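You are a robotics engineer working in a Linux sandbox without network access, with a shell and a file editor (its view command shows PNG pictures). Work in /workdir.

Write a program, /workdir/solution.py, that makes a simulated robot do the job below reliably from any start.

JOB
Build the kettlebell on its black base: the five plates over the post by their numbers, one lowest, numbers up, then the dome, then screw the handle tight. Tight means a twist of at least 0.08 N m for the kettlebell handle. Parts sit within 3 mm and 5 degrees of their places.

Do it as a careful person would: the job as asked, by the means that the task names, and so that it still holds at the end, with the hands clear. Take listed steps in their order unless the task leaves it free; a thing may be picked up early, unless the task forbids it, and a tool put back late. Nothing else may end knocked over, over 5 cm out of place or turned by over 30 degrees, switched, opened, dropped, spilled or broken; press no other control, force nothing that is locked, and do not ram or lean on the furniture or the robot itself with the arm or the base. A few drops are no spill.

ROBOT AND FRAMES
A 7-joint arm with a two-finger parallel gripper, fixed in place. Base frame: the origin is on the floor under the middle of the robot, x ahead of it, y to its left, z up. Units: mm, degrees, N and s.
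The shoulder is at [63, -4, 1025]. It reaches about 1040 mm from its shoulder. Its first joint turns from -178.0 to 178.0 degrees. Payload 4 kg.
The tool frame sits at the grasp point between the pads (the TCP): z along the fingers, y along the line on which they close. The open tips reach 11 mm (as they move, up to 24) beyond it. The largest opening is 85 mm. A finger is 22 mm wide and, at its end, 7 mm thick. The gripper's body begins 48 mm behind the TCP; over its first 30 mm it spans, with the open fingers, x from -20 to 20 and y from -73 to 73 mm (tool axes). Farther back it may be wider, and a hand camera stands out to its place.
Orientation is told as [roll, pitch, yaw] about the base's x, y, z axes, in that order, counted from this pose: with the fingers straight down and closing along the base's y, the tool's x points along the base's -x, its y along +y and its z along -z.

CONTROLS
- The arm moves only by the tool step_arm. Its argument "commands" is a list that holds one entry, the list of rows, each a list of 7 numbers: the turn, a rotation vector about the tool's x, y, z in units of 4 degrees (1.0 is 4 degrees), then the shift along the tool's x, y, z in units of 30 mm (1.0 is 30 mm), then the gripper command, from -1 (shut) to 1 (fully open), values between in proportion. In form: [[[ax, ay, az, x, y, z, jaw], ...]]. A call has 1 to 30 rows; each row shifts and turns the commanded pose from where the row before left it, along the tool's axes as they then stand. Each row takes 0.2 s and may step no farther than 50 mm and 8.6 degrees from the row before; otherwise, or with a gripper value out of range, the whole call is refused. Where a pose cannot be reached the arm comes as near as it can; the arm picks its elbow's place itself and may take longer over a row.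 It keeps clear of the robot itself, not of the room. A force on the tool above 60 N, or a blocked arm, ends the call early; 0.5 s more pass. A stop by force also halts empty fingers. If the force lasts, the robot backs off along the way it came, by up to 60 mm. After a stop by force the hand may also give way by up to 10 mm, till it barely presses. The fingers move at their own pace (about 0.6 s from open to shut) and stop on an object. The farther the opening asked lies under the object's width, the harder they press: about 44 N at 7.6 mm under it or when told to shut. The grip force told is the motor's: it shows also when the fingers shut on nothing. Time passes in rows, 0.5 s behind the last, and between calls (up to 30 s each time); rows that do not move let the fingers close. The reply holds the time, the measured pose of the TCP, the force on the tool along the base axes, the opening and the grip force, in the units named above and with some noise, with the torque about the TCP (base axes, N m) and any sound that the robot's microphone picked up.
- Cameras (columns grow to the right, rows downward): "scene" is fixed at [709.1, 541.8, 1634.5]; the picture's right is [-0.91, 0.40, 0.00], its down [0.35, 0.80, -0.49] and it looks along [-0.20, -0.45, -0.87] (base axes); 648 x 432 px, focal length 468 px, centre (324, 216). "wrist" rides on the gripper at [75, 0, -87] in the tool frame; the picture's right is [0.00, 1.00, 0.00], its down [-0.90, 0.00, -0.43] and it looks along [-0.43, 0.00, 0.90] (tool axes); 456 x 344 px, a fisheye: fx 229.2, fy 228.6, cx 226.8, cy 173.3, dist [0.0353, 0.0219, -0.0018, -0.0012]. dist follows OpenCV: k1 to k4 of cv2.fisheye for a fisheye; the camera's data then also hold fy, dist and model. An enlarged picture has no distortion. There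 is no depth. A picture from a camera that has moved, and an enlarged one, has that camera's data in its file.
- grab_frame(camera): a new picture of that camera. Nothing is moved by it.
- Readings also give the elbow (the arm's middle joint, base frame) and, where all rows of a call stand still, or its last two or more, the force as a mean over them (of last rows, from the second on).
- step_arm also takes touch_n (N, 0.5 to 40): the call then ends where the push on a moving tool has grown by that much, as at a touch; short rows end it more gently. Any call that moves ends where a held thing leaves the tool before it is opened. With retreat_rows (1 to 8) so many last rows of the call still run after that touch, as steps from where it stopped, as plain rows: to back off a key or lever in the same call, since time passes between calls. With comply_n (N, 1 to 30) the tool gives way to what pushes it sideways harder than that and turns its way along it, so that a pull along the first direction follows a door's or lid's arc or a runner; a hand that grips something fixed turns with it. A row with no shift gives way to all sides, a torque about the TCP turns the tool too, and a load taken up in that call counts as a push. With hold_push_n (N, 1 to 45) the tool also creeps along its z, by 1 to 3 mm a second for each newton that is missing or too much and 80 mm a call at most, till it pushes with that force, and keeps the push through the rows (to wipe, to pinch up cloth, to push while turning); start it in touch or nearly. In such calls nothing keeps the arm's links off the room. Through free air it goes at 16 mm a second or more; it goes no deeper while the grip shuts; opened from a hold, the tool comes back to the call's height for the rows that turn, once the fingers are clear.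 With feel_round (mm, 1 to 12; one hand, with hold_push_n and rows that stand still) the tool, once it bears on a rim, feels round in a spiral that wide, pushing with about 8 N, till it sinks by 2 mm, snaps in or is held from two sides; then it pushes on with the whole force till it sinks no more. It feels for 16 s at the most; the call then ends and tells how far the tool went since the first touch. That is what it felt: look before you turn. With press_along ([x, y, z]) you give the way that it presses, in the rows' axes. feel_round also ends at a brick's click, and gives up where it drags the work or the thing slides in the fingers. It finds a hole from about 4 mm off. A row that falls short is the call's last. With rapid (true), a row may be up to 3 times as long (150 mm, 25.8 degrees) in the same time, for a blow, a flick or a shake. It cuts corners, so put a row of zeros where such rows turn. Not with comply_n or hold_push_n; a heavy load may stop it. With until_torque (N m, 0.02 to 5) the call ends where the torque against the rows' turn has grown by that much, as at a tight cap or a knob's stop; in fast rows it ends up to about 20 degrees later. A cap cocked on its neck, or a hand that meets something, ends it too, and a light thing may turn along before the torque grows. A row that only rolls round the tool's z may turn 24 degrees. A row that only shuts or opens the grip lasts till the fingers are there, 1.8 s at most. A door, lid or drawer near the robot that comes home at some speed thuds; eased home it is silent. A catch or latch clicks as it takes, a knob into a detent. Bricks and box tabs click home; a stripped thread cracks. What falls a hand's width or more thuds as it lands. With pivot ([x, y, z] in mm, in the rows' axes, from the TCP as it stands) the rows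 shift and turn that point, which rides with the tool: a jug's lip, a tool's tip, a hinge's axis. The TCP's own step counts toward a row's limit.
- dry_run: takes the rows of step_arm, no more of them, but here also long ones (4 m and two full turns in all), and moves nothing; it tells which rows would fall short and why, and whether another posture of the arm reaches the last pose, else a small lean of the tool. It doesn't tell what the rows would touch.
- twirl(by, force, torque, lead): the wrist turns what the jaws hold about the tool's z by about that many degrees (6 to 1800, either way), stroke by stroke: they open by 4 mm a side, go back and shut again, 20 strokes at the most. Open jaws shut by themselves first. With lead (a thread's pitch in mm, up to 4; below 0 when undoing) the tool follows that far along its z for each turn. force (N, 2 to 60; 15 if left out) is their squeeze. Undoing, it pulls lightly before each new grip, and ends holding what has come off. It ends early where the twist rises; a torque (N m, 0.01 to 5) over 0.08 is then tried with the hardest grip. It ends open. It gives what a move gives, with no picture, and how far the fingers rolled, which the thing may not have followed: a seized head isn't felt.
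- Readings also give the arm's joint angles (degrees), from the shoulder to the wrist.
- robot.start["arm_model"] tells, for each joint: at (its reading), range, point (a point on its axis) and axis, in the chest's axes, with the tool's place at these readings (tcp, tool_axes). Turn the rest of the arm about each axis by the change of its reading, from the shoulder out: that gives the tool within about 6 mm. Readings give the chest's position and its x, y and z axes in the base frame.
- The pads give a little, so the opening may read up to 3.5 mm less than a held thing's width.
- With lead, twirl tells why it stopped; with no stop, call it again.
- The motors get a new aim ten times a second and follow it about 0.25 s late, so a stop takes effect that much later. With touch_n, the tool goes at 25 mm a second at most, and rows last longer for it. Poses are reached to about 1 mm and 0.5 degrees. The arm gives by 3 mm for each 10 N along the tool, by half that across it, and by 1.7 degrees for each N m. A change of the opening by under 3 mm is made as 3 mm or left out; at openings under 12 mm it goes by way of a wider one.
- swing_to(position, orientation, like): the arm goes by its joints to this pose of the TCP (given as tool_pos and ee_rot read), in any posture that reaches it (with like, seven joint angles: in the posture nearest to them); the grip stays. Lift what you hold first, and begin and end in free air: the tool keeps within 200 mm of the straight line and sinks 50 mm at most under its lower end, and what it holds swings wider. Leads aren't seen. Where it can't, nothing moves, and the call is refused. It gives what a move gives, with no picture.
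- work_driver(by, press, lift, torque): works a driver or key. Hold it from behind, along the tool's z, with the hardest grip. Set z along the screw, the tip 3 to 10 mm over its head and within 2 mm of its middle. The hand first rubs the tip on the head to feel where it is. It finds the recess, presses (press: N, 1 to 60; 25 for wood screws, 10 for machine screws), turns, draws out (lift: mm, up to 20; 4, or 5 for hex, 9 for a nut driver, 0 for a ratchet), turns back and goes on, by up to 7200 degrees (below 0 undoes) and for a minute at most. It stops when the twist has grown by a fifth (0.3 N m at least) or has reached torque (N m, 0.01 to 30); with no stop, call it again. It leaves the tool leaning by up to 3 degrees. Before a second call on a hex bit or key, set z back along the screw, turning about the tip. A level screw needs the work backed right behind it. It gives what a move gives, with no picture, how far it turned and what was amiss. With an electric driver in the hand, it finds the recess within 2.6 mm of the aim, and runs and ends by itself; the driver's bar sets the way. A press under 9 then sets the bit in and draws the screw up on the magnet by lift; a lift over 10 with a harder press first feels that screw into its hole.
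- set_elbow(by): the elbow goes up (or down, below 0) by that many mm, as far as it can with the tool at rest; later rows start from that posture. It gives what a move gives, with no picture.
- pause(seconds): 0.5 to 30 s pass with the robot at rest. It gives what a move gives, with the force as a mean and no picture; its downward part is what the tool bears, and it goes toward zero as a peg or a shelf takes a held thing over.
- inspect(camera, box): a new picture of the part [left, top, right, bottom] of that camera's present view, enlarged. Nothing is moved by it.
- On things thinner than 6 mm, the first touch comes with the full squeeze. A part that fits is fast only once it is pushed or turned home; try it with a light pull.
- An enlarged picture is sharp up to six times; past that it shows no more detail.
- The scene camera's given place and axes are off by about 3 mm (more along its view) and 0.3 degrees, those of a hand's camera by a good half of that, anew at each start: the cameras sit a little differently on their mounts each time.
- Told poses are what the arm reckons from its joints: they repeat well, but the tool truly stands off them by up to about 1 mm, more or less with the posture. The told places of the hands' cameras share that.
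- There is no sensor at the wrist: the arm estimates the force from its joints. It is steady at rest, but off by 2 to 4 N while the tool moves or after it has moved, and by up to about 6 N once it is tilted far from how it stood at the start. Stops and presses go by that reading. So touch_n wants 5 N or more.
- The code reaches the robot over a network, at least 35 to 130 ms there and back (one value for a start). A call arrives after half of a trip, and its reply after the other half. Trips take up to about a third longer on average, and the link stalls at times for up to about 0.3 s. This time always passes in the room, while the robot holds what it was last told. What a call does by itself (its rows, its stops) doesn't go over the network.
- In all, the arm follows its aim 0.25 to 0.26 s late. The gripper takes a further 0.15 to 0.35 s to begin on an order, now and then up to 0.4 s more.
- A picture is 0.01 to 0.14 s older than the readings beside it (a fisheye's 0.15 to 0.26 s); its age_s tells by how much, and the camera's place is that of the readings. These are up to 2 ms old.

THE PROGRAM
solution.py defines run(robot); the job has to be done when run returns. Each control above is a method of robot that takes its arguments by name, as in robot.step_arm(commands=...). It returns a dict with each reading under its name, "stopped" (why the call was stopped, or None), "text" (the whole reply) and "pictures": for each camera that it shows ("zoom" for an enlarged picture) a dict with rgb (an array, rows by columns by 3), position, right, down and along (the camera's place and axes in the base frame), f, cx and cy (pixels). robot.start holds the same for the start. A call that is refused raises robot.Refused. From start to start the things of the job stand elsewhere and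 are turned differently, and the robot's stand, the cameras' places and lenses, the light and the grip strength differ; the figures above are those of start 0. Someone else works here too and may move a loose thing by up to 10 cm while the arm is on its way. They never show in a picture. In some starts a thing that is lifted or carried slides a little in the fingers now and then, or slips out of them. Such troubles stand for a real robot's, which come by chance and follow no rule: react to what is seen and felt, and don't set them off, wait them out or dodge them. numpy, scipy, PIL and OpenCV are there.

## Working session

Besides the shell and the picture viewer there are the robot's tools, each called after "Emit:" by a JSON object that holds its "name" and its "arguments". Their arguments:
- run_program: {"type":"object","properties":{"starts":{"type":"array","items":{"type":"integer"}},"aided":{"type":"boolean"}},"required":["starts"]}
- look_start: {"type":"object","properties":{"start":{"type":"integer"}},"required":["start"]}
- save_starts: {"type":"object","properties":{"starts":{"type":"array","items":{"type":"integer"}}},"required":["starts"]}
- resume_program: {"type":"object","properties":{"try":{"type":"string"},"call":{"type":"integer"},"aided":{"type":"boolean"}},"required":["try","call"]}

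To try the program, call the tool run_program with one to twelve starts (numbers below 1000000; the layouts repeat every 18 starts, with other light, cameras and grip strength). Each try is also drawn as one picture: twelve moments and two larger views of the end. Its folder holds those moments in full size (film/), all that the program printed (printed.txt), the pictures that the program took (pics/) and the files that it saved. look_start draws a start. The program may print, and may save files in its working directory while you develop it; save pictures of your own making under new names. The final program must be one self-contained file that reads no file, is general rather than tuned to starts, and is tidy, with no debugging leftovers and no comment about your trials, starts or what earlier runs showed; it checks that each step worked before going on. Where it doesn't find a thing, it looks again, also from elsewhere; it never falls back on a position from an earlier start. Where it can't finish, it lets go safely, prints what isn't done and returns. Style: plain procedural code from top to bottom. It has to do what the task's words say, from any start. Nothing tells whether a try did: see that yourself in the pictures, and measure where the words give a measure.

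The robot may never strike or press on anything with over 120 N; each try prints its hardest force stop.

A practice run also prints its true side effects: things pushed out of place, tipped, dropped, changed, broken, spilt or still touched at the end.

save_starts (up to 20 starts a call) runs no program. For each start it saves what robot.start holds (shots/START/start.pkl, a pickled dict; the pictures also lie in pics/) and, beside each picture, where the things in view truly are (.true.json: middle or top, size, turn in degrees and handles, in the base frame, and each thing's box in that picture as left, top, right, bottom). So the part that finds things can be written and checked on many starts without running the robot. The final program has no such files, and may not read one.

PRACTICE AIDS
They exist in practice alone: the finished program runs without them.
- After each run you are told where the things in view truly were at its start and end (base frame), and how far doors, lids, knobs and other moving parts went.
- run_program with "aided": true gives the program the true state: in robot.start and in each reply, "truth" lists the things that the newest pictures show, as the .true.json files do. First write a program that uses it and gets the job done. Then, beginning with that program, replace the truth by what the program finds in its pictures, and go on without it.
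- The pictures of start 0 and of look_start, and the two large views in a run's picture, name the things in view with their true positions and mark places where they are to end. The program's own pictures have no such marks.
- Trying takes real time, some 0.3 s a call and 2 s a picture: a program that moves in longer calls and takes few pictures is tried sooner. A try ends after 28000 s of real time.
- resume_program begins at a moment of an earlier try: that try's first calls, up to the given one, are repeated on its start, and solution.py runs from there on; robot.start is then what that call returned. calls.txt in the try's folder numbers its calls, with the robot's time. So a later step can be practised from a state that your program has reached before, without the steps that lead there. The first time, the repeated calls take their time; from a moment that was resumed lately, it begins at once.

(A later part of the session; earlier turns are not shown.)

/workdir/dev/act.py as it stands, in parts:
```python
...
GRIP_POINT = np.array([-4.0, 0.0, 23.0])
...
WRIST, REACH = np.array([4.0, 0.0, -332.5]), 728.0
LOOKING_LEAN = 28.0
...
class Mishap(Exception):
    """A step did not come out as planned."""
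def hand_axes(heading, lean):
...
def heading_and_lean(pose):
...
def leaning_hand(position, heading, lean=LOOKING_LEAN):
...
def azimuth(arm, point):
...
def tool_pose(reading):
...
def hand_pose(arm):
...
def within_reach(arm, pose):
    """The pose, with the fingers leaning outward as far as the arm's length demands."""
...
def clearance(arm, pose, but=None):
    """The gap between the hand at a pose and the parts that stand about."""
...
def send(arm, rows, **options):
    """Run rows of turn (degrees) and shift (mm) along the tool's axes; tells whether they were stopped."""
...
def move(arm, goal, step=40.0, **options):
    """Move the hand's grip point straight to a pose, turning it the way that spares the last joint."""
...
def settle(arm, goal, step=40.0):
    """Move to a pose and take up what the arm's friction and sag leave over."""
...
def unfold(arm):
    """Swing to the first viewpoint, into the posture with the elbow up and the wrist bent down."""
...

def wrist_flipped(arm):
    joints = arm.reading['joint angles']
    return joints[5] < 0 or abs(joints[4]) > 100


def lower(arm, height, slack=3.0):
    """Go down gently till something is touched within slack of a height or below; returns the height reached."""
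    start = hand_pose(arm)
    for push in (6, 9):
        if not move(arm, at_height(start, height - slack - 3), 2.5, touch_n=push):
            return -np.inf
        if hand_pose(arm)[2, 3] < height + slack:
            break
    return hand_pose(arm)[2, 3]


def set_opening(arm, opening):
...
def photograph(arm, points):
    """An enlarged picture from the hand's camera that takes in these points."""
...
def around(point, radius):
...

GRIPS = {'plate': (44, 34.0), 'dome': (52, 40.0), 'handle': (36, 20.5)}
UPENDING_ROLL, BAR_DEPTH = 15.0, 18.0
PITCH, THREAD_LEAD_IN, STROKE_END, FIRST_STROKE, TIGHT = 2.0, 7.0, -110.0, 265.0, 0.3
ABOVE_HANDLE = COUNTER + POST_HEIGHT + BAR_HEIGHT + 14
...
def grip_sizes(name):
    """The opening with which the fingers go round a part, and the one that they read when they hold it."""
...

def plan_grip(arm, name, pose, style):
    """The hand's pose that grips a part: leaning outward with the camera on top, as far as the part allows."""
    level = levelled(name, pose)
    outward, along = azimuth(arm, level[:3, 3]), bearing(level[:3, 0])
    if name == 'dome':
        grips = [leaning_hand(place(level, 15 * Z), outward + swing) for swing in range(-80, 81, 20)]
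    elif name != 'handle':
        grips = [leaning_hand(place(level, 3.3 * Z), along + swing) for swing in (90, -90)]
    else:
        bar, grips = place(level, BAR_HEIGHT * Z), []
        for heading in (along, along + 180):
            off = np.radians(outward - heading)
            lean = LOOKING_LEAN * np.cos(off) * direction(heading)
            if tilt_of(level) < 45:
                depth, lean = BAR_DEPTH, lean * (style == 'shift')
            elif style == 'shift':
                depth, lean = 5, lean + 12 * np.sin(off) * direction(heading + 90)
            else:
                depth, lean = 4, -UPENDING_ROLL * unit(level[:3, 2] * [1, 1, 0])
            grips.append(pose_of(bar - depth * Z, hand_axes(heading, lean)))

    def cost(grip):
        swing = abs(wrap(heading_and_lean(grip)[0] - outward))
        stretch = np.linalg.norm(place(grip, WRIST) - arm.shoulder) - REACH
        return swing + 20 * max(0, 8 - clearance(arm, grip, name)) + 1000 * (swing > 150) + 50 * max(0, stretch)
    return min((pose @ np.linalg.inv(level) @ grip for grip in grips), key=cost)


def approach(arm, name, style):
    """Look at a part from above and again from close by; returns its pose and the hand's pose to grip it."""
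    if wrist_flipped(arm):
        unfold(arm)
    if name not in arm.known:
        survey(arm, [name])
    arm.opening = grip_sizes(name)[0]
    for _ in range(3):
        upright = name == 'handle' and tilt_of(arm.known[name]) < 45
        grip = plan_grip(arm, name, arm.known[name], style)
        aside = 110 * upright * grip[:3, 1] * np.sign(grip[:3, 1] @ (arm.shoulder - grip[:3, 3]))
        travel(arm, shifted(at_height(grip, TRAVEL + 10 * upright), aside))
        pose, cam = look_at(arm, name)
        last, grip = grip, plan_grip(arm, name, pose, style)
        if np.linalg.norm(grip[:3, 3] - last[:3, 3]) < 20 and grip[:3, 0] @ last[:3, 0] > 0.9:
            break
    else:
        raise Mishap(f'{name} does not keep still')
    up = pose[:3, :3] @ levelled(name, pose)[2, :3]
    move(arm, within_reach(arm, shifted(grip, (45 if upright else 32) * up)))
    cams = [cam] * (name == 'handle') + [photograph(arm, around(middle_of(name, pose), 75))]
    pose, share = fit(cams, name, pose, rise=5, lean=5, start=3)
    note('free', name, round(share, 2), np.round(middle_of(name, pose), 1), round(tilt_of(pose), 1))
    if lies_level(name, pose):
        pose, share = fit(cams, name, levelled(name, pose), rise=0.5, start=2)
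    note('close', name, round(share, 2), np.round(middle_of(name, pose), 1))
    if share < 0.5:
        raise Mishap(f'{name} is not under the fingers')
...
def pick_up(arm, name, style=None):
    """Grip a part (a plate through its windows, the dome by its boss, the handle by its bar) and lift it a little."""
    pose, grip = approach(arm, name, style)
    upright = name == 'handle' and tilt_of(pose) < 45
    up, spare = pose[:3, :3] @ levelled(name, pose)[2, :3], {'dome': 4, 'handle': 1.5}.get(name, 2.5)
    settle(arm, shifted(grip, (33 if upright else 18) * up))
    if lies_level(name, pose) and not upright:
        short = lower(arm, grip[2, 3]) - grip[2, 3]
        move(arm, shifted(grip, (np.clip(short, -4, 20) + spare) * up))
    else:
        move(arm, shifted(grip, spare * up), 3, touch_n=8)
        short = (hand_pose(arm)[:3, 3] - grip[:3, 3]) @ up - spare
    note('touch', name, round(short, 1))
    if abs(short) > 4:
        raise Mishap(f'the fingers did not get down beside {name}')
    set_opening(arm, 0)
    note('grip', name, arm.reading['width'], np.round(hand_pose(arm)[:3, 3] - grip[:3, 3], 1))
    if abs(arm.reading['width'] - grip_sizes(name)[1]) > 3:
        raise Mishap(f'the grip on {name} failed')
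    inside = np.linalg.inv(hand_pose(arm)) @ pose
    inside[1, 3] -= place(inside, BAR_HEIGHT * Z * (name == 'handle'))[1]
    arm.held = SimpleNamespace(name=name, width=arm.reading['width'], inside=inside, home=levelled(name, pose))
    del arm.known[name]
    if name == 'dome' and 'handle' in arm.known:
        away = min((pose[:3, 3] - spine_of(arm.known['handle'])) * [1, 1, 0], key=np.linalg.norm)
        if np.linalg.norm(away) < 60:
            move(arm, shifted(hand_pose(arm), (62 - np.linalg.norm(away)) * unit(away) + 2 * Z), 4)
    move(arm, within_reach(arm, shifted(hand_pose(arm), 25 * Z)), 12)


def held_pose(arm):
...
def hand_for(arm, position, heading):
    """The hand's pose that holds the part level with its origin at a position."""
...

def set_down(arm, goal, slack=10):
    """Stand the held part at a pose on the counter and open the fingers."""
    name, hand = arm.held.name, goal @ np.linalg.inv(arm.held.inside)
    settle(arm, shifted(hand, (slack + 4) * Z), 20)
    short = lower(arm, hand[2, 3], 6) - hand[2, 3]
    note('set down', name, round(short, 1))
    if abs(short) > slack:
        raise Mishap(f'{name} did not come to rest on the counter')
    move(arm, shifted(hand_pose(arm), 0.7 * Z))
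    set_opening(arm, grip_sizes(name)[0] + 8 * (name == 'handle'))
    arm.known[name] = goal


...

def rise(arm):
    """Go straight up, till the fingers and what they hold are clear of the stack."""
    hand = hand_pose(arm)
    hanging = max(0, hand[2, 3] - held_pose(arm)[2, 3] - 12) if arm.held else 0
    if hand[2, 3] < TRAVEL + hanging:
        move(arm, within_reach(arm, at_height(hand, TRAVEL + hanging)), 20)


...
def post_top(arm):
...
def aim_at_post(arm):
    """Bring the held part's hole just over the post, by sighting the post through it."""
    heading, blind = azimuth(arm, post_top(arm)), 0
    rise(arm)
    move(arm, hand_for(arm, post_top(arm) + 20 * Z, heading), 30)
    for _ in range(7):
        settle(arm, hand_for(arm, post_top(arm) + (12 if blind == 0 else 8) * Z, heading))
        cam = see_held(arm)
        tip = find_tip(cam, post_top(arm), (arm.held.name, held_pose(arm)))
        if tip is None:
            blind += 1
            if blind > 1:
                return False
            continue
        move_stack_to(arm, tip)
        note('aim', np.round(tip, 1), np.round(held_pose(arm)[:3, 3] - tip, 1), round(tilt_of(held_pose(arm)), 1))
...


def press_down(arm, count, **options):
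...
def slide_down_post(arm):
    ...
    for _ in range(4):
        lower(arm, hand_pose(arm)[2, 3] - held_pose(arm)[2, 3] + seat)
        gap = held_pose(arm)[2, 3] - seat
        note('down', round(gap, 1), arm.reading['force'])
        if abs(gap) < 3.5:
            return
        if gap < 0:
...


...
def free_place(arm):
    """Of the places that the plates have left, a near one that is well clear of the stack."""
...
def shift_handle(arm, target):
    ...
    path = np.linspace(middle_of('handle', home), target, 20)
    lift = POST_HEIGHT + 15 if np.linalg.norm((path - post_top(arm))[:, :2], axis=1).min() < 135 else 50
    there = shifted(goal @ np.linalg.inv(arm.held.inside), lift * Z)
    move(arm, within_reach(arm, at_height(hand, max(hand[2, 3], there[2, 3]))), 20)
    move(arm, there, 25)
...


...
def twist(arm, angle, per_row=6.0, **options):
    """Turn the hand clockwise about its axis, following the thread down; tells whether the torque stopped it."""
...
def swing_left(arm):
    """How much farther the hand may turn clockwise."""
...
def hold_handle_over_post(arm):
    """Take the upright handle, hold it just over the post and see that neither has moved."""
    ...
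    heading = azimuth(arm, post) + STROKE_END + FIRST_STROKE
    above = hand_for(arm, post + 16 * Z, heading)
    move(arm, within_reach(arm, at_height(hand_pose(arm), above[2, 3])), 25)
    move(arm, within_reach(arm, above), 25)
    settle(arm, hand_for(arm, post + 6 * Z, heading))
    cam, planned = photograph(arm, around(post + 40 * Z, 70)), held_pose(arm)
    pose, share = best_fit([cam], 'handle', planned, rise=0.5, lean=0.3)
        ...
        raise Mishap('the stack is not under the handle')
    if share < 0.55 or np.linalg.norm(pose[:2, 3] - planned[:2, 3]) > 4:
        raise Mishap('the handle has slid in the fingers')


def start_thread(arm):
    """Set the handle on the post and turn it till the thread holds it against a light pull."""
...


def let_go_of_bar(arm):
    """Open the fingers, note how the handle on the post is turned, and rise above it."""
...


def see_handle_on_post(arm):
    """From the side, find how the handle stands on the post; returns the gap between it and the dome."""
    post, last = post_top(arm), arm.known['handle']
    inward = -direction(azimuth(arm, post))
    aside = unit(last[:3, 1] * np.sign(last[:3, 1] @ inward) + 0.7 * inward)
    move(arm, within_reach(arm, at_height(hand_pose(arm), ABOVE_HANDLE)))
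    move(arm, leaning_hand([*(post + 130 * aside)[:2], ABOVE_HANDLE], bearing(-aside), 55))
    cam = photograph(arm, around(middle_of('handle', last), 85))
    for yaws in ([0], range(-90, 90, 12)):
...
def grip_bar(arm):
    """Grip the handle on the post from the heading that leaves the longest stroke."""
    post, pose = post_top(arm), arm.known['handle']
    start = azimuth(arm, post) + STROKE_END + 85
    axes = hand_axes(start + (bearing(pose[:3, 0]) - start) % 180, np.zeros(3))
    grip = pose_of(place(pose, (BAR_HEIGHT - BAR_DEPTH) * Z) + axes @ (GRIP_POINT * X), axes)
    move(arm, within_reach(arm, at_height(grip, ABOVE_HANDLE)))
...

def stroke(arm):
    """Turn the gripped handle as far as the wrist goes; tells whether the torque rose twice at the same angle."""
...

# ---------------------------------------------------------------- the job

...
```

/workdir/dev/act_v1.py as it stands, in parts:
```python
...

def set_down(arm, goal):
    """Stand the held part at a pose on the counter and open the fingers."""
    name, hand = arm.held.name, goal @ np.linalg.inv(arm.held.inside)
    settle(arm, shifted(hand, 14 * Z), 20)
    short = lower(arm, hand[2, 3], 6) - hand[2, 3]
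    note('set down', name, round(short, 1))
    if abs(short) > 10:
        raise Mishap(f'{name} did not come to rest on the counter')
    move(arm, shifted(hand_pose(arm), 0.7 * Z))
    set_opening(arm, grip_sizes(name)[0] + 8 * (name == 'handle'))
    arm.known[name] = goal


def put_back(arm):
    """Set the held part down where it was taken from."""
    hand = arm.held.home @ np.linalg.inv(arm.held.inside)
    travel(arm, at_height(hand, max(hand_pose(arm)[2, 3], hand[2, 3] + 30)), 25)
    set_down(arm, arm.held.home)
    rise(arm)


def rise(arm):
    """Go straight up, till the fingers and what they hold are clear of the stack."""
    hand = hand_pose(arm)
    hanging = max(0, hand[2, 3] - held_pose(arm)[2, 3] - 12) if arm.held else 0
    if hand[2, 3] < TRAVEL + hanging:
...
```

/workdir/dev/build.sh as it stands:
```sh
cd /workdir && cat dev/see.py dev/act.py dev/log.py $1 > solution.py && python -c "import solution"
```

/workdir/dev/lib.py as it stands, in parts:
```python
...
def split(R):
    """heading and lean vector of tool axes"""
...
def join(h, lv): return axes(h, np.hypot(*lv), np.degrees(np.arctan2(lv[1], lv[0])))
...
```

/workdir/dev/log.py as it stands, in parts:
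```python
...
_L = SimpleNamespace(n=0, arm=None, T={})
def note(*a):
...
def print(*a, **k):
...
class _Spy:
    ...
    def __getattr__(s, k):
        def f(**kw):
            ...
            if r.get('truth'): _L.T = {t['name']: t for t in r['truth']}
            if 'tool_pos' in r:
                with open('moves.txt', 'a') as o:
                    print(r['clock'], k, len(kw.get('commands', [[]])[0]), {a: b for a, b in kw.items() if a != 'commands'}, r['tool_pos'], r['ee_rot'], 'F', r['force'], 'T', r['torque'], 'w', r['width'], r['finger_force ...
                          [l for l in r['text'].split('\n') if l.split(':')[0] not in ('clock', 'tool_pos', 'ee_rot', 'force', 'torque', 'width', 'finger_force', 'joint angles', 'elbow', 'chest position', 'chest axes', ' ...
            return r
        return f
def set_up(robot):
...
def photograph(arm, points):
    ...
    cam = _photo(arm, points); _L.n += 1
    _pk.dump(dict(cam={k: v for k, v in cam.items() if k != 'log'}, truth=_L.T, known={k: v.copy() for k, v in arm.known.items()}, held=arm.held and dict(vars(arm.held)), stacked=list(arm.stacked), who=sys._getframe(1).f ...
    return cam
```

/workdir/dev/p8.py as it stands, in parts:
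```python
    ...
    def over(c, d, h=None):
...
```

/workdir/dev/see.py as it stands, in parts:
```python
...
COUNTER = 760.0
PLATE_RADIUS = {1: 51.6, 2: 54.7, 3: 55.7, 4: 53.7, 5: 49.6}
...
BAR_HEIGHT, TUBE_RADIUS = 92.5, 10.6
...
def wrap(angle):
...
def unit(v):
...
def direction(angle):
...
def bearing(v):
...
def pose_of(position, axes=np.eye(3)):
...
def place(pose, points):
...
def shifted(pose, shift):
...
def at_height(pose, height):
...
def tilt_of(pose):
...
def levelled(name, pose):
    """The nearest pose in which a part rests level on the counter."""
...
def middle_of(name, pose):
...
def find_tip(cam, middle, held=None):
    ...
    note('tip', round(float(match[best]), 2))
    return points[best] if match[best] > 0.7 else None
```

View /tmp/m.png

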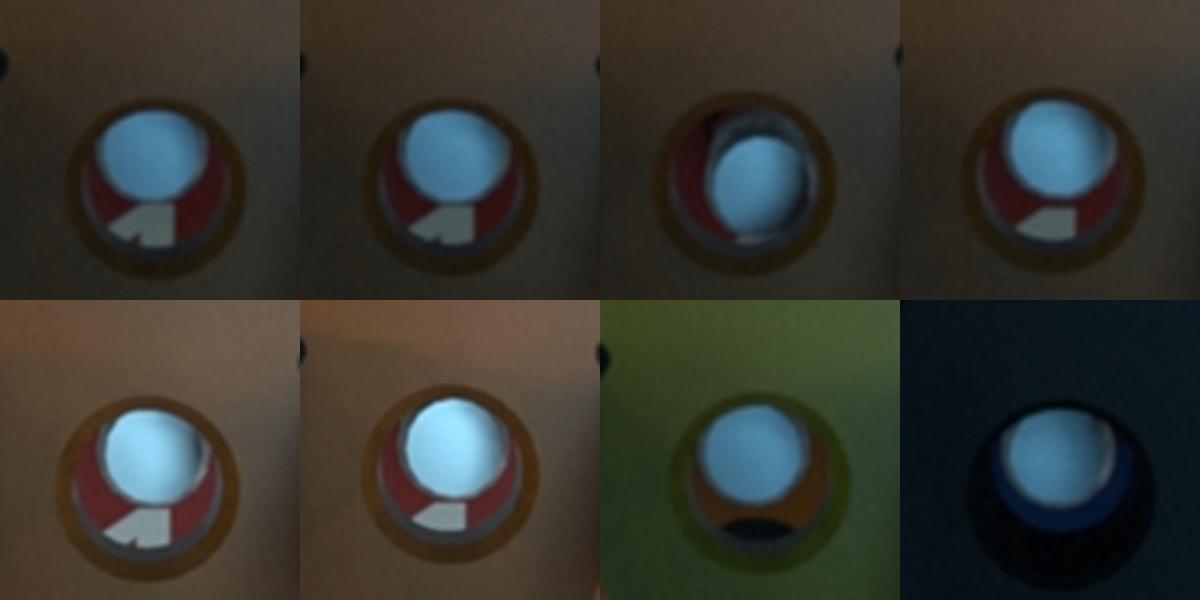

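```bash
cd /workdir && tail -45 runs/010_start3/printed.txt | cut -c1-260; awk '$1>=570 && $1<=584' runs/014_start40/moves.txt | cut -c1-330; grep -n "" dev/act.py | sed -n 1,30p
```

```text
   truth kettlebell base [668.0, 101.0, 816.0] -64.0 0
mv [668.  101.  945.7] [666.7, 99.3, 939.6] [0.5, 0.3, 39.5] F [-0.8, 1.9, 1.2] T [-0.27, -0.09, 0.17] w 49.6 0.1 t 347.9 None [8.0, 47.4, -2.7, 53.8, 1.8, 79.3, -150.6]
mv [ 668.  101. 1000.] [667.6, 100.8, 999.8] [-0.1, 0.0, 39.5] F [-2.0, 1.7, 0.9] T [-0.27, -0.35, 0.04] w 49.6 0.0 t 349.8 None [8.7, 45.8, -1.9, 45.9, 1.4, 88.2, -150.5]
mv [ 668.  101. 1000.] [667.4, 100.5, 999.5] [0.3, 0.1, -140.3] F [-0.1, 2.7, 0.8] T [-0.47, -0.04, 0.13] w 49.6 0.0 t 353.4 None [-4.4, 50.7, -41.9, 45.4, 31.4, 91.8, 15.7]
mv [668.  101.  945.7] [668.2, 101.5, 945.7] [0.3, 0.2, -140.2] F [0.3, 2.2, 0.9] T [-0.38, 0.07, 0.14] w 49.6 0.0 t 355.4 None [-6.4, 52.7, -42.9, 53.0, 33.2, 84.0, 13.0]
mv [668.  101.  945.7] [668.3, 101.3, 945.8] [0.4, 0.2, -140.2] F [0.3, 2.3, 1.2] T [-0.45, -0.01, 0.11] w 20.4 24.6 t 357.1 None [-6.4, 52.7, -42.9, 53.0, 33.3, 84.0, 13.0]
turn [668.6, 101.3, 944.7] [-0.3, -0.3, 39.8] F [-1.5, 1.8, 7.1] T [-0.31, -0.11, 0.16] w 20.4 24.7 t 363.7 None [9.4, 46.7, -0.1, 54.2, 0.2, 78.7, -149.7]
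[]
   truth kettlebell handle [668.0, 101.0, 911.0] -140.0 0
   truth kettlebell base [668.0, 101.0, 816.0] -64.0 0
mv [668.  101.  945.7] [668.0, 100.7, 940.9] [0.1, 0.3, 39.8] F [0.0, 1.8, 0.1] T [-0.25, 0.03, 0.05] w 49.6 0.1 t 365.3 None [9.3, 47.3, -0.1, 53.7, 0.1, 79.3, -149.6]
mv [ 668.  101. 1000.] [667.8, 100.8, 994.6] [0.1, 0.2, 39.8] F [-0.4, 3.3, -0.7] T [-0.65, -0.04, 0.18] w 49.6 0.1 t 366.4 None [9.5, 46.1, 0.5, 46.1, -0.3, 88.0, -149.3]
mv [ 668.  101. 1000.] [668.1, 100.4, 995.0] [0.1, -0.4, -140.0] F [-1.5, 2.9, -0.5] T [-0.37, -0.13, 0.07] w 49.6 0.1 t 369.9 None [-6.7, 54.0, -53.1, 44.6, 40.6, 94.8, 12.5]
mv [668.  101.  945.7] [667.7, 100.7, 940.4] [0.0, -0.5, -140.2] F [-1.2, 2.4, 1.7] T [-0.33, -0.2, 0.18] w 49.6 0.0 t 370.9 None [-8.5, 55.8, -51.6, 52.3, 40.7, 86.9, 9.8]
mv [668.  101.  945.7] [667.4, 100.8, 940.3] [0.0, -0.5, -140.2] F [-0.8, 2.4, 1.5] T [-0.3, -0.16, 0.18] w 20.4 23.6 t 372.6 None [-8.6, 55.8, -51.7, 52.5, 40.6, 86.8, 9.8]
turn [667.2, 101.2, 938.1] [0.0, -0.1, -170.4] F [-0.4, 1.9, 1.1] T [-0.31, -0.03, -0.03] w 22.8 20.5 t 374.5 stopped in row 7: the torque grew by the amount asked; the commanded pose is now the measured one [-7.1, 53.7, -44.7, 53.4, 34.7, 84.0, -18.0]
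['stopped in row 7: the torque grew by the amount asked; the commanded pose is now the measured one']
   truth kettlebell handle [668.0, 101.0, 911.0] -171.0 0
   truth kettlebell base [668.0, 101.0, 816.0] -64.0 0
turn [667.3, 101.3, 937.6] [0.0, 0.1, -171.5] F [-1.0, 0.9, 6.0] T [-0.27, -0.05, 0.43] w 24.0 18.9 t 375.7 None [-7.1, 53.5, -44.4, 53.8, 34.5, 83.5, -19.0]
[]
   truth kettlebell handle [668.0, 101.0, 911.0] -171.0 0
   truth kettlebell base [668.0, 101.0, 816.0] -64.0 0
turn [667.4, 101.3, 936.7] [-0.1, -0.1, -173.4] F [-0.7, 1.0, 6.3] T [-0.25, 0.07, 0.5] w 25.6 16.9 t 376.9 None [-6.9, 53.6, -43.9, 53.5, 34.1, 83.6, -20.7]
[]
   truth kettlebell handle [668.0, 101.0, 911.0] -172.0 0
   truth kettlebell base [668.0, 101.0, 816.0] -64.0 0
turn [667.6, 101.6, 932.9] [-0.1, 0.2, -175.8] F [-2.1, 2.5, 3.9] T [-0.42, -0.23, 0.42] w 26.0 14.1 t 378.2 None [-6.9, 53.4, -43.4, 54.4, 33.8, 82.4, -23.1]
[]
   truth kettlebell handle [668.0, 101.0, 911.0] -172.0 0
   truth kettlebell base [668.0, 101.0, 816.0] -64.0 0
turn [667.4, 101.4, 927.5] [0.2, -0.2, -177.6] F [1.2, 2.6, 0.7] T [-0.63, 0.14, 0.44] w 20.0 15.8 t 379.5 None [-6.6, 53.7, -42.7, 54.5, 33.7, 82.3, -24.9]
[]
   truth kettlebell handle [668.0, 101.0, 911.0] -172.0 0
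   truth kettlebell base [668.0, 101.0, 816.0] -64.0 0
turn [667.5, 101.4, 927.5] [0.3, -0.1, -179.1] F [-1.5, 2.2, 8.4] T [-0.6, 0.04, 0.7] w 20.0 16.5 t 380.7 None [-6.4, 53.6, -42.3, 54.6, 33.4, 82.1, -26.4]
[]
   truth kettlebell handle [668.0, 101.0, 911.0] -174.0 0
   truth kettlebell base [668.0, 101.0, 816.0] -64.0 0
turn [667.4, 101.5, 927.4] [-0.1, 0.0, 179.0] F [-1.3, 1.9, 8.1] T [-0.56, -0.11, 0.72] w 20.8 16.3 t 381.9 None [-6.6, 53.4, -42.0, 54.8, 32.9, 81.6, -28.0]
[]
   truth kettlebell handle [668.0, 101.0, 911.0] -174.0 0
   truth kettlebell base [668.0, 101.0, 816.0] -65.0 0
mv [667.4 101.5 927.4] [667.2, 101.4, 927.3] [-0.1, 0.0, 179.0] F [-0.7, 2.0, 1.6] T [-0.45, -0.15, 0.13] w 50.4 0.0 t 383.9 None [-6.6, 53.4, -42.0, 54.9, 32.8, 81.6, -28.0]
mv [ 668.  101. 1000.] [668.2, 100.3, 996.0] [-0.2, -0.1, 177.7] F [-0.9, 2.1, 0.2] T [-0.35, -0.22, 0.11] w 50.4 0.2 t 384.9 None [-4.3, 51.0, -41.3, 45.2, 30.7, 91.7, -25.9]
570.1 step_arm 2 {} [736.5, 74.1, 993.8] [0.0, -0.1, -103.5] F [-0.1, -0.3, 0.6] T [0.06, 0.05, 0.1] w 49.9 0.0 [7.4, 66.3, 48.0, 2.5, -47.2, 112.0, 71.1] None []
571.2 step_arm 2 {} [736.3, 72.9, 994.9] [-0.1, 0.4, -104.0] F [0.5, 0.2, 0.4] T [-0.06, 0.08, -0.07] w 49.9 0.1 [7.0, 66.2, 47.7, 2.3, -47.5, 112.1, 70.7] None []
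573.4 step_arm 8 {'touch_n': 15} [737.9, 73.0, 960.5] [-0.1, 0.0, -103.5] F [0.0, 0.4, 2.2] T [-0.05, 0.18, 0.11] w 49.9 0.1 [13.6, 63.7, 50.4, 20.7, -45.0, 102.4, 79.1] None []
574.9 step_arm 2 {} [736.5, 73.0, 960.7] [-0.3, 0.0, -103.5] F [-3.1, 0.4, 0.9] T [-0.09, 0.28, 0.21] w 20.7 33.7 [13.6, 63.6, 50.4, 20.8, -45.0, 102.6, 79.1] None []
578.1 step_arm 30 {'until_torque': 0.3} [736.6, 74.5, 960.1] [-0.1, -0.3, -173.6] F [0.2, 0.2, 1.5] T [-0.03, -0.02, -0.34] w 20.7 33.5 [13.9, 63.8, 51.6, 20.8, -46.1, 102.8, 9.0] stopped in row 14: the torque grew by the amount asked; the commanded pose is now the measured one []
579.1 step_arm 2 {} [736.6, 74.5, 960.1] [-0.1, -0.3, -167.4] F [0.3, -0.3, -1.3] T [0.0, 0.27, -0.27] w 20.7 33.6 [13.8, 63.7, 50.9, 20.8, -45.4, 102.7, 15.1] None []
580.1 step_arm 12 {'until_torque': 0.3} [736.7, 74.5, 960.1] [-0.1, -0.3, -168.3] F [1.4, -0.5, -0.2] T [0.19, 0.39, -0.07] w 20.7 34.1 [13.8, 63.7, 50.8, 20.7, -45.3, 102.7, 14.2] stopped in row 3: the torque grew by the amount asked; the commanded pose is now the measured one []
581.5 step_arm 2 {} [736.7, 74.5, 960.1] [-0.1, -0.3, -167.8] F [1.7, -0.8, 0.0] T [0.19, 0.46, 0.13] w 49.9 0.0 [13.8, 63.7, 50.7, 20.7, -45.3, 102.7, 14.7] None []
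583.0 step_arm 5 {} [735.1, 74.2, 1002.8] [0.5, 2.5, -168.3] F [-0.6, -1.3, 0.8] T [0.23, 0.09, 0.06] w 49.9 0.1 [14.1, 60.0, 50.6, 20.8, -44.3, 103.2, 14.1] None []
584.0 step_arm 2 {} [735.1, 74.2, 1002.7] [0.5, 2.5, -168.3] F [-0.5, -1.2, 0.6] T [0.22, 0.07, 0.06] w 49.9 0.1 [14.1, 60.0, 50.6, 20.8, -44.3, 103.2, 14.1] None []
1:
2:
3:# ---------------------------------------------------------------- moving the hand
4:# A hand pose has the tool's axes, and its origin at GRIP_POINT between the fingertips. Its heading is the
5:# direction in which the camera stands out; its lean is a level vector, as long as the angle of the fingers.
6:
7:GRIP_POINT = np.array([-4.0, 0.0, 23.0])
8:FINGERS_DOWN = np.diag([-1.0, 1.0, -1.0])
9:WRIST, REACH = np.array([4.0, 0.0, -332.5]), 728.0
10:LOOKING_LEAN = 28.0
11:TRAVEL = COUNTER + POST_HEIGHT + 27
12:AREAS = [((340, 20), (860, 500)), ((340, -400), (860, 80))]
13:VIEWPOINTS = [(400, 50), (330, -170), (330, 260)]
14:HAND_BALLS = np.array([(4, 0, -113, 42), (-41, 0, -125, 22), (84, 0, -124, 28), (4, 52, -80, 24), (4, -52, -80, 24),
15:                       (4, 30, -35, 15), (4, -30, -35, 15), (4, 28, -9, 11), (4, -28, -9, 11),
16:                       (4, 0, -180, 46), (4, 0, -255, 46), (*WRIST, 52)])
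17:
18:
19:class Mishap(Exception):
20:    """A step did not come out as planned."""
21:
22:
23:def hand_axes(heading, lean):
24:    return turn(np.cross(unit(lean), Z), np.linalg.norm(lean)) @ turn(Z, heading - 180) @ FINGERS_DOWN
25:
26:
27:def heading_and_lean(pose):
28:    lean = (180 - tilt_of(pose)) * unit(pose[:3, 2] * [1, 1, 0])
29:    return bearing(hand_axes(0, np.zeros(3)) @ hand_axes(0, lean).T @ pose[:3, 0]), lean
30:
```

```bash
cd /workdir && cat > /tmp/b5.py <<'E'
import re,sys,glob
for f in sorted(glob.glob(sys.argv[1])):
    L=open(f).read().split('\n'); print(f)
    T=lambda l: float(re.search(r' T \[.*?, .*?, (.*?)\]',l).group(1))
    i=0;out=[]
    while i<len(L):
        if "{'until_torque'" in L[i]:
            j=i
            while "{'until_torque'" in L[j]: j+=1
            out.append('%5.2f>%s>%5.2f,%5.2f'%(T(L[i-1]),'/'.join('%5.2f'%T(L[k])+('S' if 'stopped' in L[k] else '') for k in range(i,j)),T(L[j]),T(L[j+1]))); i=j
        i+=1
    print('   '+'\n   '.join(out))
E
python /tmp/b5.py 'runs/014_*/moves.txt'
```

```text
runs/014_start37/moves.txt
   -0.05>-0.01> 0.05,-0.11
    0.08>-0.07> 0.00,-0.01
    0.01> 0.02> 0.01,-0.07
   -0.07> 0.02/-0.05>-0.06,-0.10
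    0.00>-0.07> 0.03,-0.01
    0.05> 0.04>-0.02,-0.03
   -0.06> 0.02>-0.01,-0.03
    0.02>-0.41S>-0.18,-0.16
   -0.18>-0.16S>-0.04,-0.13
runs/014_start39/moves.txt
    0.23> 0.42S> 0.41, 0.26
    0.41> 0.26/ 0.28> 0.22, 0.07
    0.26> 0.20> 0.18, 0.19
    0.08> 0.17/ 0.16> 0.17, 0.21
    0.26> 0.20> 0.22, 0.12
    0.08> 0.29> 0.28, 0.25
    0.24> 0.36> 0.39, 0.21
    0.08> 0.18/ 0.19> 0.16, 0.18
    0.31> 0.06S> 0.25, 0.12
    0.25> 0.12S> 0.34, 0.08
runs/014_start40/moves.txt
    0.05>-0.01> 0.08, 0.16
    0.18> 0.01>-0.02, 0.19
    0.09> 0.05> 0.22, 0.02
    0.09> 0.18> 0.18, 0.05
    0.14> 0.12/ 0.02> 0.03,-0.01
    0.09> 0.11/ 0.03> 0.03, 0.03
    0.12>-0.06/ 0.14> 0.12, 0.08
    0.04> 0.13> 0.11, 0.03
    0.14> 0.00/-0.08> 0.02, 0.02
    0.21>-0.34S>-0.27,-0.07
   -0.27>-0.07S> 0.13, 0.06
runs/014_start45/moves.txt
    0.21> 0.17> 0.09, 0.06
    0.09> 0.02> 0.01, 0.00
    0.03> 0.18> 0.11, 0.08
    0.11> 0.15> 0.16, 0.07
    0.09> 0.09> 0.04, 0.10
    0.07> 0.12/ 0.14> 0.10, 0.10
    0.15> 0.17> 0.19, 0.03
    0.18> 0.06S>-0.14,-0.08
   -0.14>-0.08S> 0.11, 0.09
```

```bash
cd /workdir && python - <<'E'
s=open('dev/act.py').read()
def rep(a,b,n=1):
    global s
    assert s.count(a)==n,(s.count(a),a)
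    s=s.replace(a,b)
def swap(first,last,new):
    global s
    a=s.index(first); b=s.index(last,a); s=s[:a]+new+s[b:]
rep("GRIP_POINT = np.array([-4.0, 0.0, 23.0])","GRIP_POINT = np.array([0.0, 0.0, 23.0])\nFINGER_WIDTH, FINGER_THICKNESS = 22.0, 7.0")
rep("WRIST, REACH = np.array([4.0, 0.0, -332.5]), 728.0\nLOOKING_LEAN = 28.0","WRIST, NEAREST, REACH = np.array([0.0, 0.0, -332.5]), 250.0, 728.0\nLOOKING_LEAN = 32.0")
swap("HAND_BALLS =","class Mishap","""HAND_BALLS = np.array([(0, 0, -113, 42), (-45, 0, -125, 22), (80, 0, -124, 28), (0, 52, -80, 24), (0, -52, -80, 24),
                       (0, 30, -35, 15), (0, -30, -35, 15), (0, 28, -9, 11), (0, -28, -9, 11),
                       (0, 0, -180, 46), (0, 0, -255, 46), (*WRIST, 52)])


""")
swap("def wrist_flipped","def lower",'''def straighten(arm):
    """Unfold the arm if its elbow has swung far out or its wrist has flipped over."""
    joints = arm.reading['joint angles']
    if abs(joints[2]) > 60 or abs(joints[4]) > 70 or joints[5] < 0:
        unfold(arm)


''')
rep("""    if wrist_flipped(arm):
        unfold(arm)
""","    straighten(arm)\n",2)
rep("def lower(arm, height, slack=3.0):","def lower(arm, height, slack=3.0, step=2.5):")
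rep("height - slack - 3), 2.5, touch_n=push)","height - slack - 3), step, touch_n=push)")
rep("GRIPS = {'plate': (44, 34.0), 'dome': (52, 40.0), 'handle': (36, 20.5)}\nUPENDING_ROLL, BAR_DEPTH = 15.0, 18.0",
    "GRIPS = {'plate': (43, 34.0), 'dome': (49, 40.5), 'handle': (32, 20.5)}\nDOME_SHOULDER, HANDLE_ROLL, BAR_DEPTH = 12.0, 8.0, 21.0")
swap("def plan_grip","def approach",'''def corner_grip(point, heading, lean):
    """A leaning hand with the lower corners of its fingertips beside a point, to take a low part as deep as can be."""
    return leaning_hand(point - 2 * direction(heading), heading, lean) @ pose_of(FINGER_WIDTH / 2 * X)


def bar_grip(arm, pose, heading, style):
    """The hand's pose round the bar of a handle that stands or lies level."""
    bar = place(pose, BAR_HEIGHT * Z)
    off = np.radians(azimuth(arm, bar) - heading)
    lean = 28 * np.cos(off) * direction(heading) * (style == 'shift')
    if tilt_of(pose) < 45:
        return pose_of(bar - BAR_DEPTH * Z, hand_axes(heading, lean))
    roll = np.sin(off) * direction(heading + 90) if style == 'shift' else -unit(pose[:3, 2] * [1, 1, 0])
    axes = hand_axes(heading, lean + HANDLE_ROLL * roll)
    corner = np.abs(axes[2, :2]) @ [FINGER_WIDTH / 2, GRIPS['handle'][0] / 2 + FINGER_THICKNESS]
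    return pose_of(bar + axes[:, 2] * (COUNTER + corner - bar[2]) / axes[2, 2], axes)


def awkwardness(arm, grip, name):
    """A cost of a grip; above 1000 it cannot be taken."""
    swing = abs(wrap(heading_and_lean(grip)[0] - azimuth(arm, grip[:3, 3])))
    stretch = np.linalg.norm(place(grip, WRIST) - arm.shoulder)
    return swing + 20 * max(0, 8 - clearance(arm, grip, name)) + 1000 * (swing > 150 or not NEAREST < stretch < REACH + 4)


def plan_grip(arm, name, pose, style):
    """The hand's pose that grips a part: leaning outward with the camera on top, as far as the part allows."""
    level = levelled(name, pose)
    along = bearing(level[:3, 0])
    if name == 'handle':
        grips = [bar_grip(arm, level, heading, style) for heading in (along, along + 180)]
    else:
        headings = azimuth(arm, level[:3, 3]) + np.arange(-80, 81, 20) if name == 'dome' else (along + 90, along - 90)
        grips = [corner_grip(place(level, DOME_SHOULDER * Z * (name == 'dome')), heading, LOOKING_LEAN - less)
                 for heading in headings for less in (0, 2, 4)]
    grips = [pose @ np.linalg.inv(level) @ grip for grip in grips]
    return min(grips, key=lambda grip: round(awkwardness(arm, grip, name) / 10))


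''')
rep("{'dome': 4, 'handle': 1.5}.get(name, 2.5)","2.0 if name == 'dome' else 0.5")
rep("(33 if upright else 18) * up","(36 if upright else 18) * up")
rep("(45 if upright else 32) * up","(48 if upright else 32) * up")
rep("""    move(arm, within_reach(arm, shifted(hand_pose(arm), 25 * Z)), 12)
""","")
rep("and lift it a little.\"\"\"","as deep as it goes.\"\"\"")
swap("def set_down","def rise",'''def set_down(arm, goal):
    """Lower the held part at a pose on the counter till it bears, and open the fingers."""
    name, hand = arm.held.name, goal @ np.linalg.inv(arm.held.inside)
    settle(arm, shifted(hand, 16 * Z), 20)
    short = lower(arm, hand[2, 3], 12) - hand[2, 3]
    note('set down', name, round(short, 1))
    if abs(short) > 12:
        arm.fallen.add(name)
        lower(arm, COUNTER, np.inf if short > 0 else 3)
    move(arm, shifted(hand_pose(arm), 0.7 * Z))
    set_opening(arm, grip_sizes(name)[0] + 12 * (name == 'handle'))
    arm.known[name] = goal


def put_back(arm):
    """Set the held part down where it was taken from, or in a free place if that is close to the stack."""
    goal = arm.held.home
    if np.linalg.norm((middle_of(arm.held.name, goal) - post_top(arm))[:2]) < 120:
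        goal = shifted(goal, (free_place(arm) - middle_of(arm.held.name, goal)) * [1, 1, 0])
    rise(arm)
    move(arm, within_reach(arm, at_height(goal @ np.linalg.inv(arm.held.inside), hand_pose(arm)[2, 3])), 25)
    set_down(arm, goal)


''')
rep("""        lower(arm, COUNTER, np.inf if short > 0 else 3)
""","""    if short < -12:
        lower(arm, COUNTER)
""")
rep("post_top(arm) + 20 * Z, heading), 30)","post_top(arm) + 18 * Z, heading), 30)")
rep("post_top(arm) + (12 if blind == 0 else 8) * Z","post_top(arm) + 14 * Z")
rep("lower(arm, hand_pose(arm)[2, 3] - held_pose(arm)[2, 3] + seat)\n","lower(arm, hand_pose(arm)[2, 3] - held_pose(arm)[2, 3] + seat, step=3.5)\n")
rep("        if abs(gap) < 3.5:\n","        if -3.5 < gap < 11:\n")
rep("< 135 else 50","< 135 else 25")
rep("    move(arm, within_reach(arm, at_height(hand, max(hand[2, 3], there[2, 3]))), 20)","    move(arm, within_reach(arm, at_height(hand, max(hand[2, 3] + 25, there[2, 3]))), 20)")
rep("""    above = hand_for(arm, post + 16 * Z, heading)""","""    above = hand_for(arm, post + 22 * Z, heading)""")
rep("""    settle(arm, hand_for(arm, post + 6 * Z, heading))
    cam, planned""","""    settle(arm, hand_for(arm, post + 14 * Z, heading))
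    cam, planned""")
rep("np.linalg.norm(pose[:2, 3] - planned[:2, 3]) > 4","np.linalg.norm(pose[:2, 3] - planned[:2, 3]) > 6")
swap("def start_thread","def let_go_of_bar",'''def thread_holds(arm):
    """Pull lightly at the handle; tells whether it stayed on the post."""
    before = hand_pose(arm)[2, 3]
    send(arm, [[0, 0, 0, 0, 0, -3]] * 5 + [np.zeros(6)] * 2, touch_n=30)
    note('pull', round(hand_pose(arm)[2, 3] - before, 1), arm.reading['force'])
    if hand_pose(arm)[2, 3] > before + 4 and arm.reading['force'][2] > -11:
        return False
    send(arm, [[0, 0, 0, 0, 0, 3]] * 3, touch_n=30)
    return True


def start_thread(arm):
    """Set the handle on the post, feeling for the hole if need be, and turn it till the thread holds it."""
    hold_handle_over_post(arm)
    above, post = hand_pose(arm), post_top(arm)
    for feel in (False, True):
        landed = lower(arm, above[2, 3] - 14 - THREAD_LEAD_IN, 5)
        note('on post', np.round(held_pose(arm)[:3, 3] - post, 1), arm.reading['force'])
        if landed == -np.inf:
            arm.stack_seen = False
            raise Mishap('the handle missed the post')
        if feel and held_pose(arm)[2, 3] > post[2] - 3:
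            press_down(arm, 3, feel_round=5)
            note('felt', np.round(held_pose(arm)[:3, 3] - post, 1), arm.reading['force'])
        stopped = twist(arm, swing_left(arm), hold_push_n=8, until_torque=0.6)
        note('first stroke', stopped, np.round(held_pose(arm)[:3, 3] - post, 1), arm.reading['force'])
        if thread_holds(arm):
            return let_go_of_bar(arm)
        move(arm, at_height(hand_pose(arm), above[2, 3]), 10)
        settle(arm, above)
    raise Mishap('the thread did not catch')


''')
swap("    inward = -direction(azimuth(arm, post))\n","    cam = photograph(arm, around(middle_of('handle', last)",'''    outward = azimuth(arm, post)
    heading = outward - 90 * np.sign(np.sin(np.radians(2 * (outward - bearing(last[:3, 0])))) + 1e-6) * -1
    view = post - 110 * direction(outward) + 35 * direction(heading)
    move(arm, within_reach(arm, at_height(hand_pose(arm), ABOVE_HANDLE)))
    move(arm, leaning_hand([*view[:2], ABOVE_HANDLE], heading, 0))
''')
rep("""    heading = outward - 90 * np.sign(np.sin(np.radians(2 * (outward - bearing(last[:3, 0])))) + 1e-6) * -1
""","""    heading = max((outward - 90, outward + 90), key=lambda h: abs((direction(h) - direction(outward)) @ last[:3, 1]))
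""")
rep("""    post, pose = post_top(arm), arm.known['handle']
    start =""","""    straighten(arm)
    post, pose = post_top(arm), arm.known['handle']
    start =""")
rep(" + axes @ (GRIP_POINT * X), axes)",", axes)")
swap("def stroke","# ---------------------------------------------------------------- the job",'''def standing_torque(arm):
    """The torque about the vertical, as a mean of a few readings at rest."""
    readings = [arm.robot.pause(seconds=0.5)['torque'][2] for _ in range(4)]
    note('torque', readings)
    return np.mean(readings)


def turn_home(arm):
    """Turn on a little from a stop and open the fingers; returns the torque that the handle was bearing."""
    twist(arm, 12, 1.5)
    loaded = standing_torque(arm)
    set_opening(arm, 50)
    return loaded - standing_torque(arm)


def tighten(arm):
    """Screw the handle down, stroke by stroke, till it bears a firm twist and is seen to sit on the dome."""
    see_handle_on_post(arm)
    for _ in range(12):
        grip_bar(arm)
        stopped = twist(arm, swing_left(arm), until_torque=0.3)
        note('stroke', stopped, round(swing_left(arm), 1), arm.reading['force'], arm.reading['torque'], arm.reading['width'])
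        tight = stopped and turn_home(arm) > TIGHT
        let_go_of_bar(arm)
        if tight and see_handle_on_post(arm) < 2.5:
            return
    raise Mishap('the handle does not get tight')


''')
rep("7.0, -110.0, 265.0, 0.3","7.0, -110.0, 265.0, 0.25")
open('dev/act.py','w').write(s)
s=open('dev/see.py').read()
rep("match[best] > 0.7 else","match[best] > (0.58 if held else 0.7) else")
open('dev/see.py','w').write(s)
s=open('dev/log.py').read()
rep("""            if 'tool_pos' in r:
""","""            if 'tool_pos' in r:
                h = _L.arm and _L.arm.held
                tn = h and ({1: 'red', 2: 'orange', 3: 'yellow', 4: 'green', 5: 'blue'}[h.name] + ' weight plate' if h.name in PLATE_RADIUS else 'kettlebell ' + h.name)
                tt = h and {t['name']: t for t in r.get('truth') or []}.get(tn)
                slid = tt and ('SLID', np.round(np.array(tt['centre']) - place(tool_pose(r) @ pose_of(GRIP_POINT) @ h.inside, Z * {'dome': 13, 'handle': 53}.get(h.name, 5)), 1).tolist(), tt['tilt'])
""")
rep("r['joint angles'], r['stopped'],","r['joint angles'], r['stopped'], slid or '',")
rep("dict(vars(arm.held)),","dict(vars(arm.held)), grip=GRIP_POINT,")
open('dev/log.py','w').write(s)
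E
sh dev/build.sh
```

```text
(no output)
```

Emit:
{"name": "run_program", "arguments": {"starts": [37,45,36,40], "aided": true}}

```text
start 37: the program ran to its end; ended at 572 s after 329 calls; force stops 0; side effects: none; picture: runs/015_start37/film.png
truly, at the start (base frame, mm): kettlebell base middle [638.0, 78.0, 816.0], turned 77.0 degrees; red weight plate middle [452.0, -105.0, 765.0], turned -121.0 degrees; orange weight plate middle [396.0, 262.0, 765.0], turned -102.0 degrees; yellow weight plate middle [458.0, -270.0, 765.0], turned -104.0 degrees; green weight plate middle [602.0, 242.0, 765.0], turned 66.0 degrees; blue weight plate middle [439.0, 91.0, 765.0], turned -59.0 degrees; kettlebell dome middle [605.0, -140.0, 773.0], turned -73.0 degrees; kettlebell handle middle [615.0, -227.0, 776.0], turned -170.0 degrees
truly, at the end (base frame, mm): kettlebell base middle [639.0, 78.0, 816.0], turned 76.0 degrees; red weight plate middle [638.0, 79.0, 787.0], turned -85.0 degrees; orange weight plate middle [639.0, 78.0, 797.0], turned -82.0 degrees; yellow weight plate middle [639.0, 78.0, 807.0], turned -83.0 degrees; green weight plate middle [639.0, 78.0, 817.0], turned 97.0 degrees; blue weight plate middle [639.0, 78.0, 827.0], turned -83.0 degrees; kettlebell dome middle [638.0, 79.0, 845.0], turned -53.0 degrees; kettlebell handle middle [639.0, 78.0, 911.0], turned -177.0 degrees
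truly, parts that move: top left drawer unit drawer slides from 0 (shut) to 455 (open) mm: 0 at the start, 0 to 0 on the way, 0 at the end; second left drawer unit drawer slides from 0 (shut) to 455 (open) mm: 0 at the start, 0 to 0 on the way, 0 at the end; dial turns from 0 (shut) to 355 (open) degrees: 0 at the start, 0 to 0 on the way, 0 at the end; third left drawer unit drawer slides from 0 (shut) to 455 (open) mm: 0 at the start, 0 to 0 on the way, 0 at the end; water cooler cool paddle turns from 0 (shut) to 22 (open) degrees: -0 at the start, -0 to -0 on the way, -0 at the end
start the handle on its thread: the part slipped out of the fingers
The kettlebell is built.

start 45: the program ran to its end; ended at 554 s after 298 calls; force stops 0; side effects: none; picture: runs/015_start45/film.png
truly, at the start (base frame, mm): kettlebell base middle [624.0, 80.0, 816.0], turned -79.0 degrees; red weight plate middle [553.0, -65.0, 765.0], turned -26.0 degrees; orange weight plate middle [528.0, 308.0, 765.0], turned 18.0 degrees; yellow weight plate middle [481.0, -251.0, 765.0], turned -173.0 degrees; green weight plate middle [692.0, 226.0, 765.0], turned -174.0 degrees; blue weight plate middle [490.0, 85.0, 765.0], turned -84.0 degrees; kettlebell dome middle [746.0, -119.0, 773.0], turned -4.0 degrees; kettlebell handle middle [641.0, -252.0, 776.0], turned -49.0 degrees
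truly, at the end (base frame, mm): kettlebell base middle [624.0, 80.0, 816.0], turned -80.0 degrees; red weight plate middle [625.0, 80.0, 787.0], turned -82.0 degrees; orange weight plate middle [624.0, 79.0, 797.0], turned -82.0 degrees; yellow weight plate middle [623.0, 80.0, 807.0], turned -82.0 degrees; green weight plate middle [623.0, 80.0, 817.0], turned 97.0 degrees; blue weight plate middle [624.0, 81.0, 827.0], turned -83.0 degrees; kettlebell dome middle [624.0, 81.0, 845.0], turned 8.0 degrees; kettlebell handle middle [624.0, 80.0, 911.0], turned 7.0 degrees
truly, parts that move: top left drawer unit drawer slides from 0 (shut) to 455 (open) mm: 0 at the start, 0 to 0 on the way, 0 at the end; second left drawer unit drawer slides from 0 (shut) to 455 (open) mm: 0 at the start, 0 to 0 on the way, 0 at the end; dial turns from 0 (shut) to 355 (open) degrees: 0 at the start, 0 to 0 on the way, 0 at the end; third left drawer unit drawer slides from 0 (shut) to 455 (open) mm: 0 at the start, 0 to 0 on the way, 0 at the end; left counter cupboard door turns from 0 (shut) to 108 (open) degrees: 0 at the start, 0 to 0 on the way, 0 at the end
stack plate 4: the fingers did not get down beside 4
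The kettlebell is built.

start 36: the program ran to its end; ended at 556 s after 315 calls; force stops 0; side effects: none; picture: runs/015_start36/film.png
truly, at the start (base frame, mm): kettlebell base middle [674.0, 41.0, 816.0], turned 17.0 degrees; red weight plate middle [540.0, -15.0, 765.0], turned -79.0 degrees; orange weight plate middle [535.0, 317.0, 765.0], turned -15.0 degrees; yellow weight plate middle [550.0, -184.0, 765.0], turned -102.0 degrees; green weight plate middle [681.0, 318.0, 765.0], turned 94.0 degrees; blue weight plate middle [625.0, 182.0, 765.0], turned 1.0 degrees; kettlebell dome middle [687.0, -85.0, 773.0], turned -179.0 degrees; kettlebell handle middle [759.0, -201.0, 776.0], turned 159.0 degrees
truly, at the end (base frame, mm): red weight plate middle [675.0, 40.0, 787.0], turned -87.0 degrees; orange weight plate middle [674.0, 41.0, 797.0], turned -87.0 degrees; yellow weight plate middle [675.0, 41.0, 807.0], turned -86.0 degrees; green weight plate middle [675.0, 41.0, 817.0], turned 93.0 degrees; blue weight plate middle [675.0, 41.0, 827.0], turned -87.0 degrees; kettlebell dome middle [674.0, 40.0, 845.0], turned 172.0 degrees; kettlebell handle middle [675.0, 40.0, 911.0], turned 177.0 degrees
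truly, parts that move: top left drawer unit drawer slides from 0 (shut) to 455 (open) mm: 0 at the start, 0 to 0 on the way, 0 at the end; second left drawer unit drawer slides from 0 (shut) to 455 (open) mm: 0 at the start, 0 to 0 on the way, 0 at the end; dial turns from 0 (shut) to 355 (open) degrees: 0 at the start, 0 to 0 on the way, 0 at the end; third left drawer unit drawer slides from 0 (shut) to 455 (open) mm: 0 at the start, 0 to 0 on the way, 0 at the end; water cooler cool paddle turns from 0 (shut) to 22 (open) degrees: -0 at the start, -0 to -0 on the way, -0 at the end
stack plate 2: the part slipped out of the fingers
The kettlebell is built.

start 40: the program ran to its end; ended at 563 s after 314 calls; force stops 0; side effects: none; picture: runs/015_start40/film.png
truly, at the start (base frame, mm): kettlebell base middle [736.0, 74.0, 816.0], turned 162.0 degrees; red weight plate middle [535.0, 18.0, 765.0], turned 0.0 degrees; orange weight plate middle [565.0, 286.0, 765.0], turned -90.0 degrees; yellow weight plate middle [577.0, -246.0, 765.0], turned -138.0 degrees; green weight plate middle [716.0, 271.0, 765.0], turned 115.0 degrees; blue weight plate middle [552.0, 157.0, 765.0], turned -177.0 degrees; kettlebell dome middle [666.0, -89.0, 773.0], turned -86.0 degrees; kettlebell handle middle [788.0, -190.0, 776.0], turned -19.0 degrees
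truly, at the end (base frame, mm): kettlebell base middle [738.0, 75.0, 816.0], turned 159.0 degrees; red weight plate middle [738.0, 76.0, 787.0], turned -88.0 degrees; orange weight plate middle [737.0, 75.0, 797.0], turned -87.0 degrees; yellow weight plate middle [738.0, 75.0, 807.0], turned -86.0 degrees; green weight plate middle [738.0, 75.0, 817.0], turned 93.0 degrees; blue weight plate middle [738.0, 75.0, 827.0], turned 92.0 degrees; kettlebell dome middle [738.0, 76.0, 845.0], turned -69.0 degrees; kettlebell handle middle [738.0, 75.0, 911.0], turned -25.0 degrees
truly, parts that move: top left drawer unit drawer slides from 0 (shut) to 455 (open) mm: 0 at the start, 0 to 0 on the way, 0 at the end; second left drawer unit drawer slides from 0 (shut) to 455 (open) mm: 0 at the start, 0 to 0 on the way, 0 at the end; third left drawer unit drawer slides from 0 (shut) to 455 (open) mm: 0 at the start, 0 to 0 on the way, 0 at the end; left counter cupboard door turns from 0 (shut) to 108 (open) degrees: 0 at the start, 0 to 0 on the way, 0 at the end
The kettlebell is built.
```

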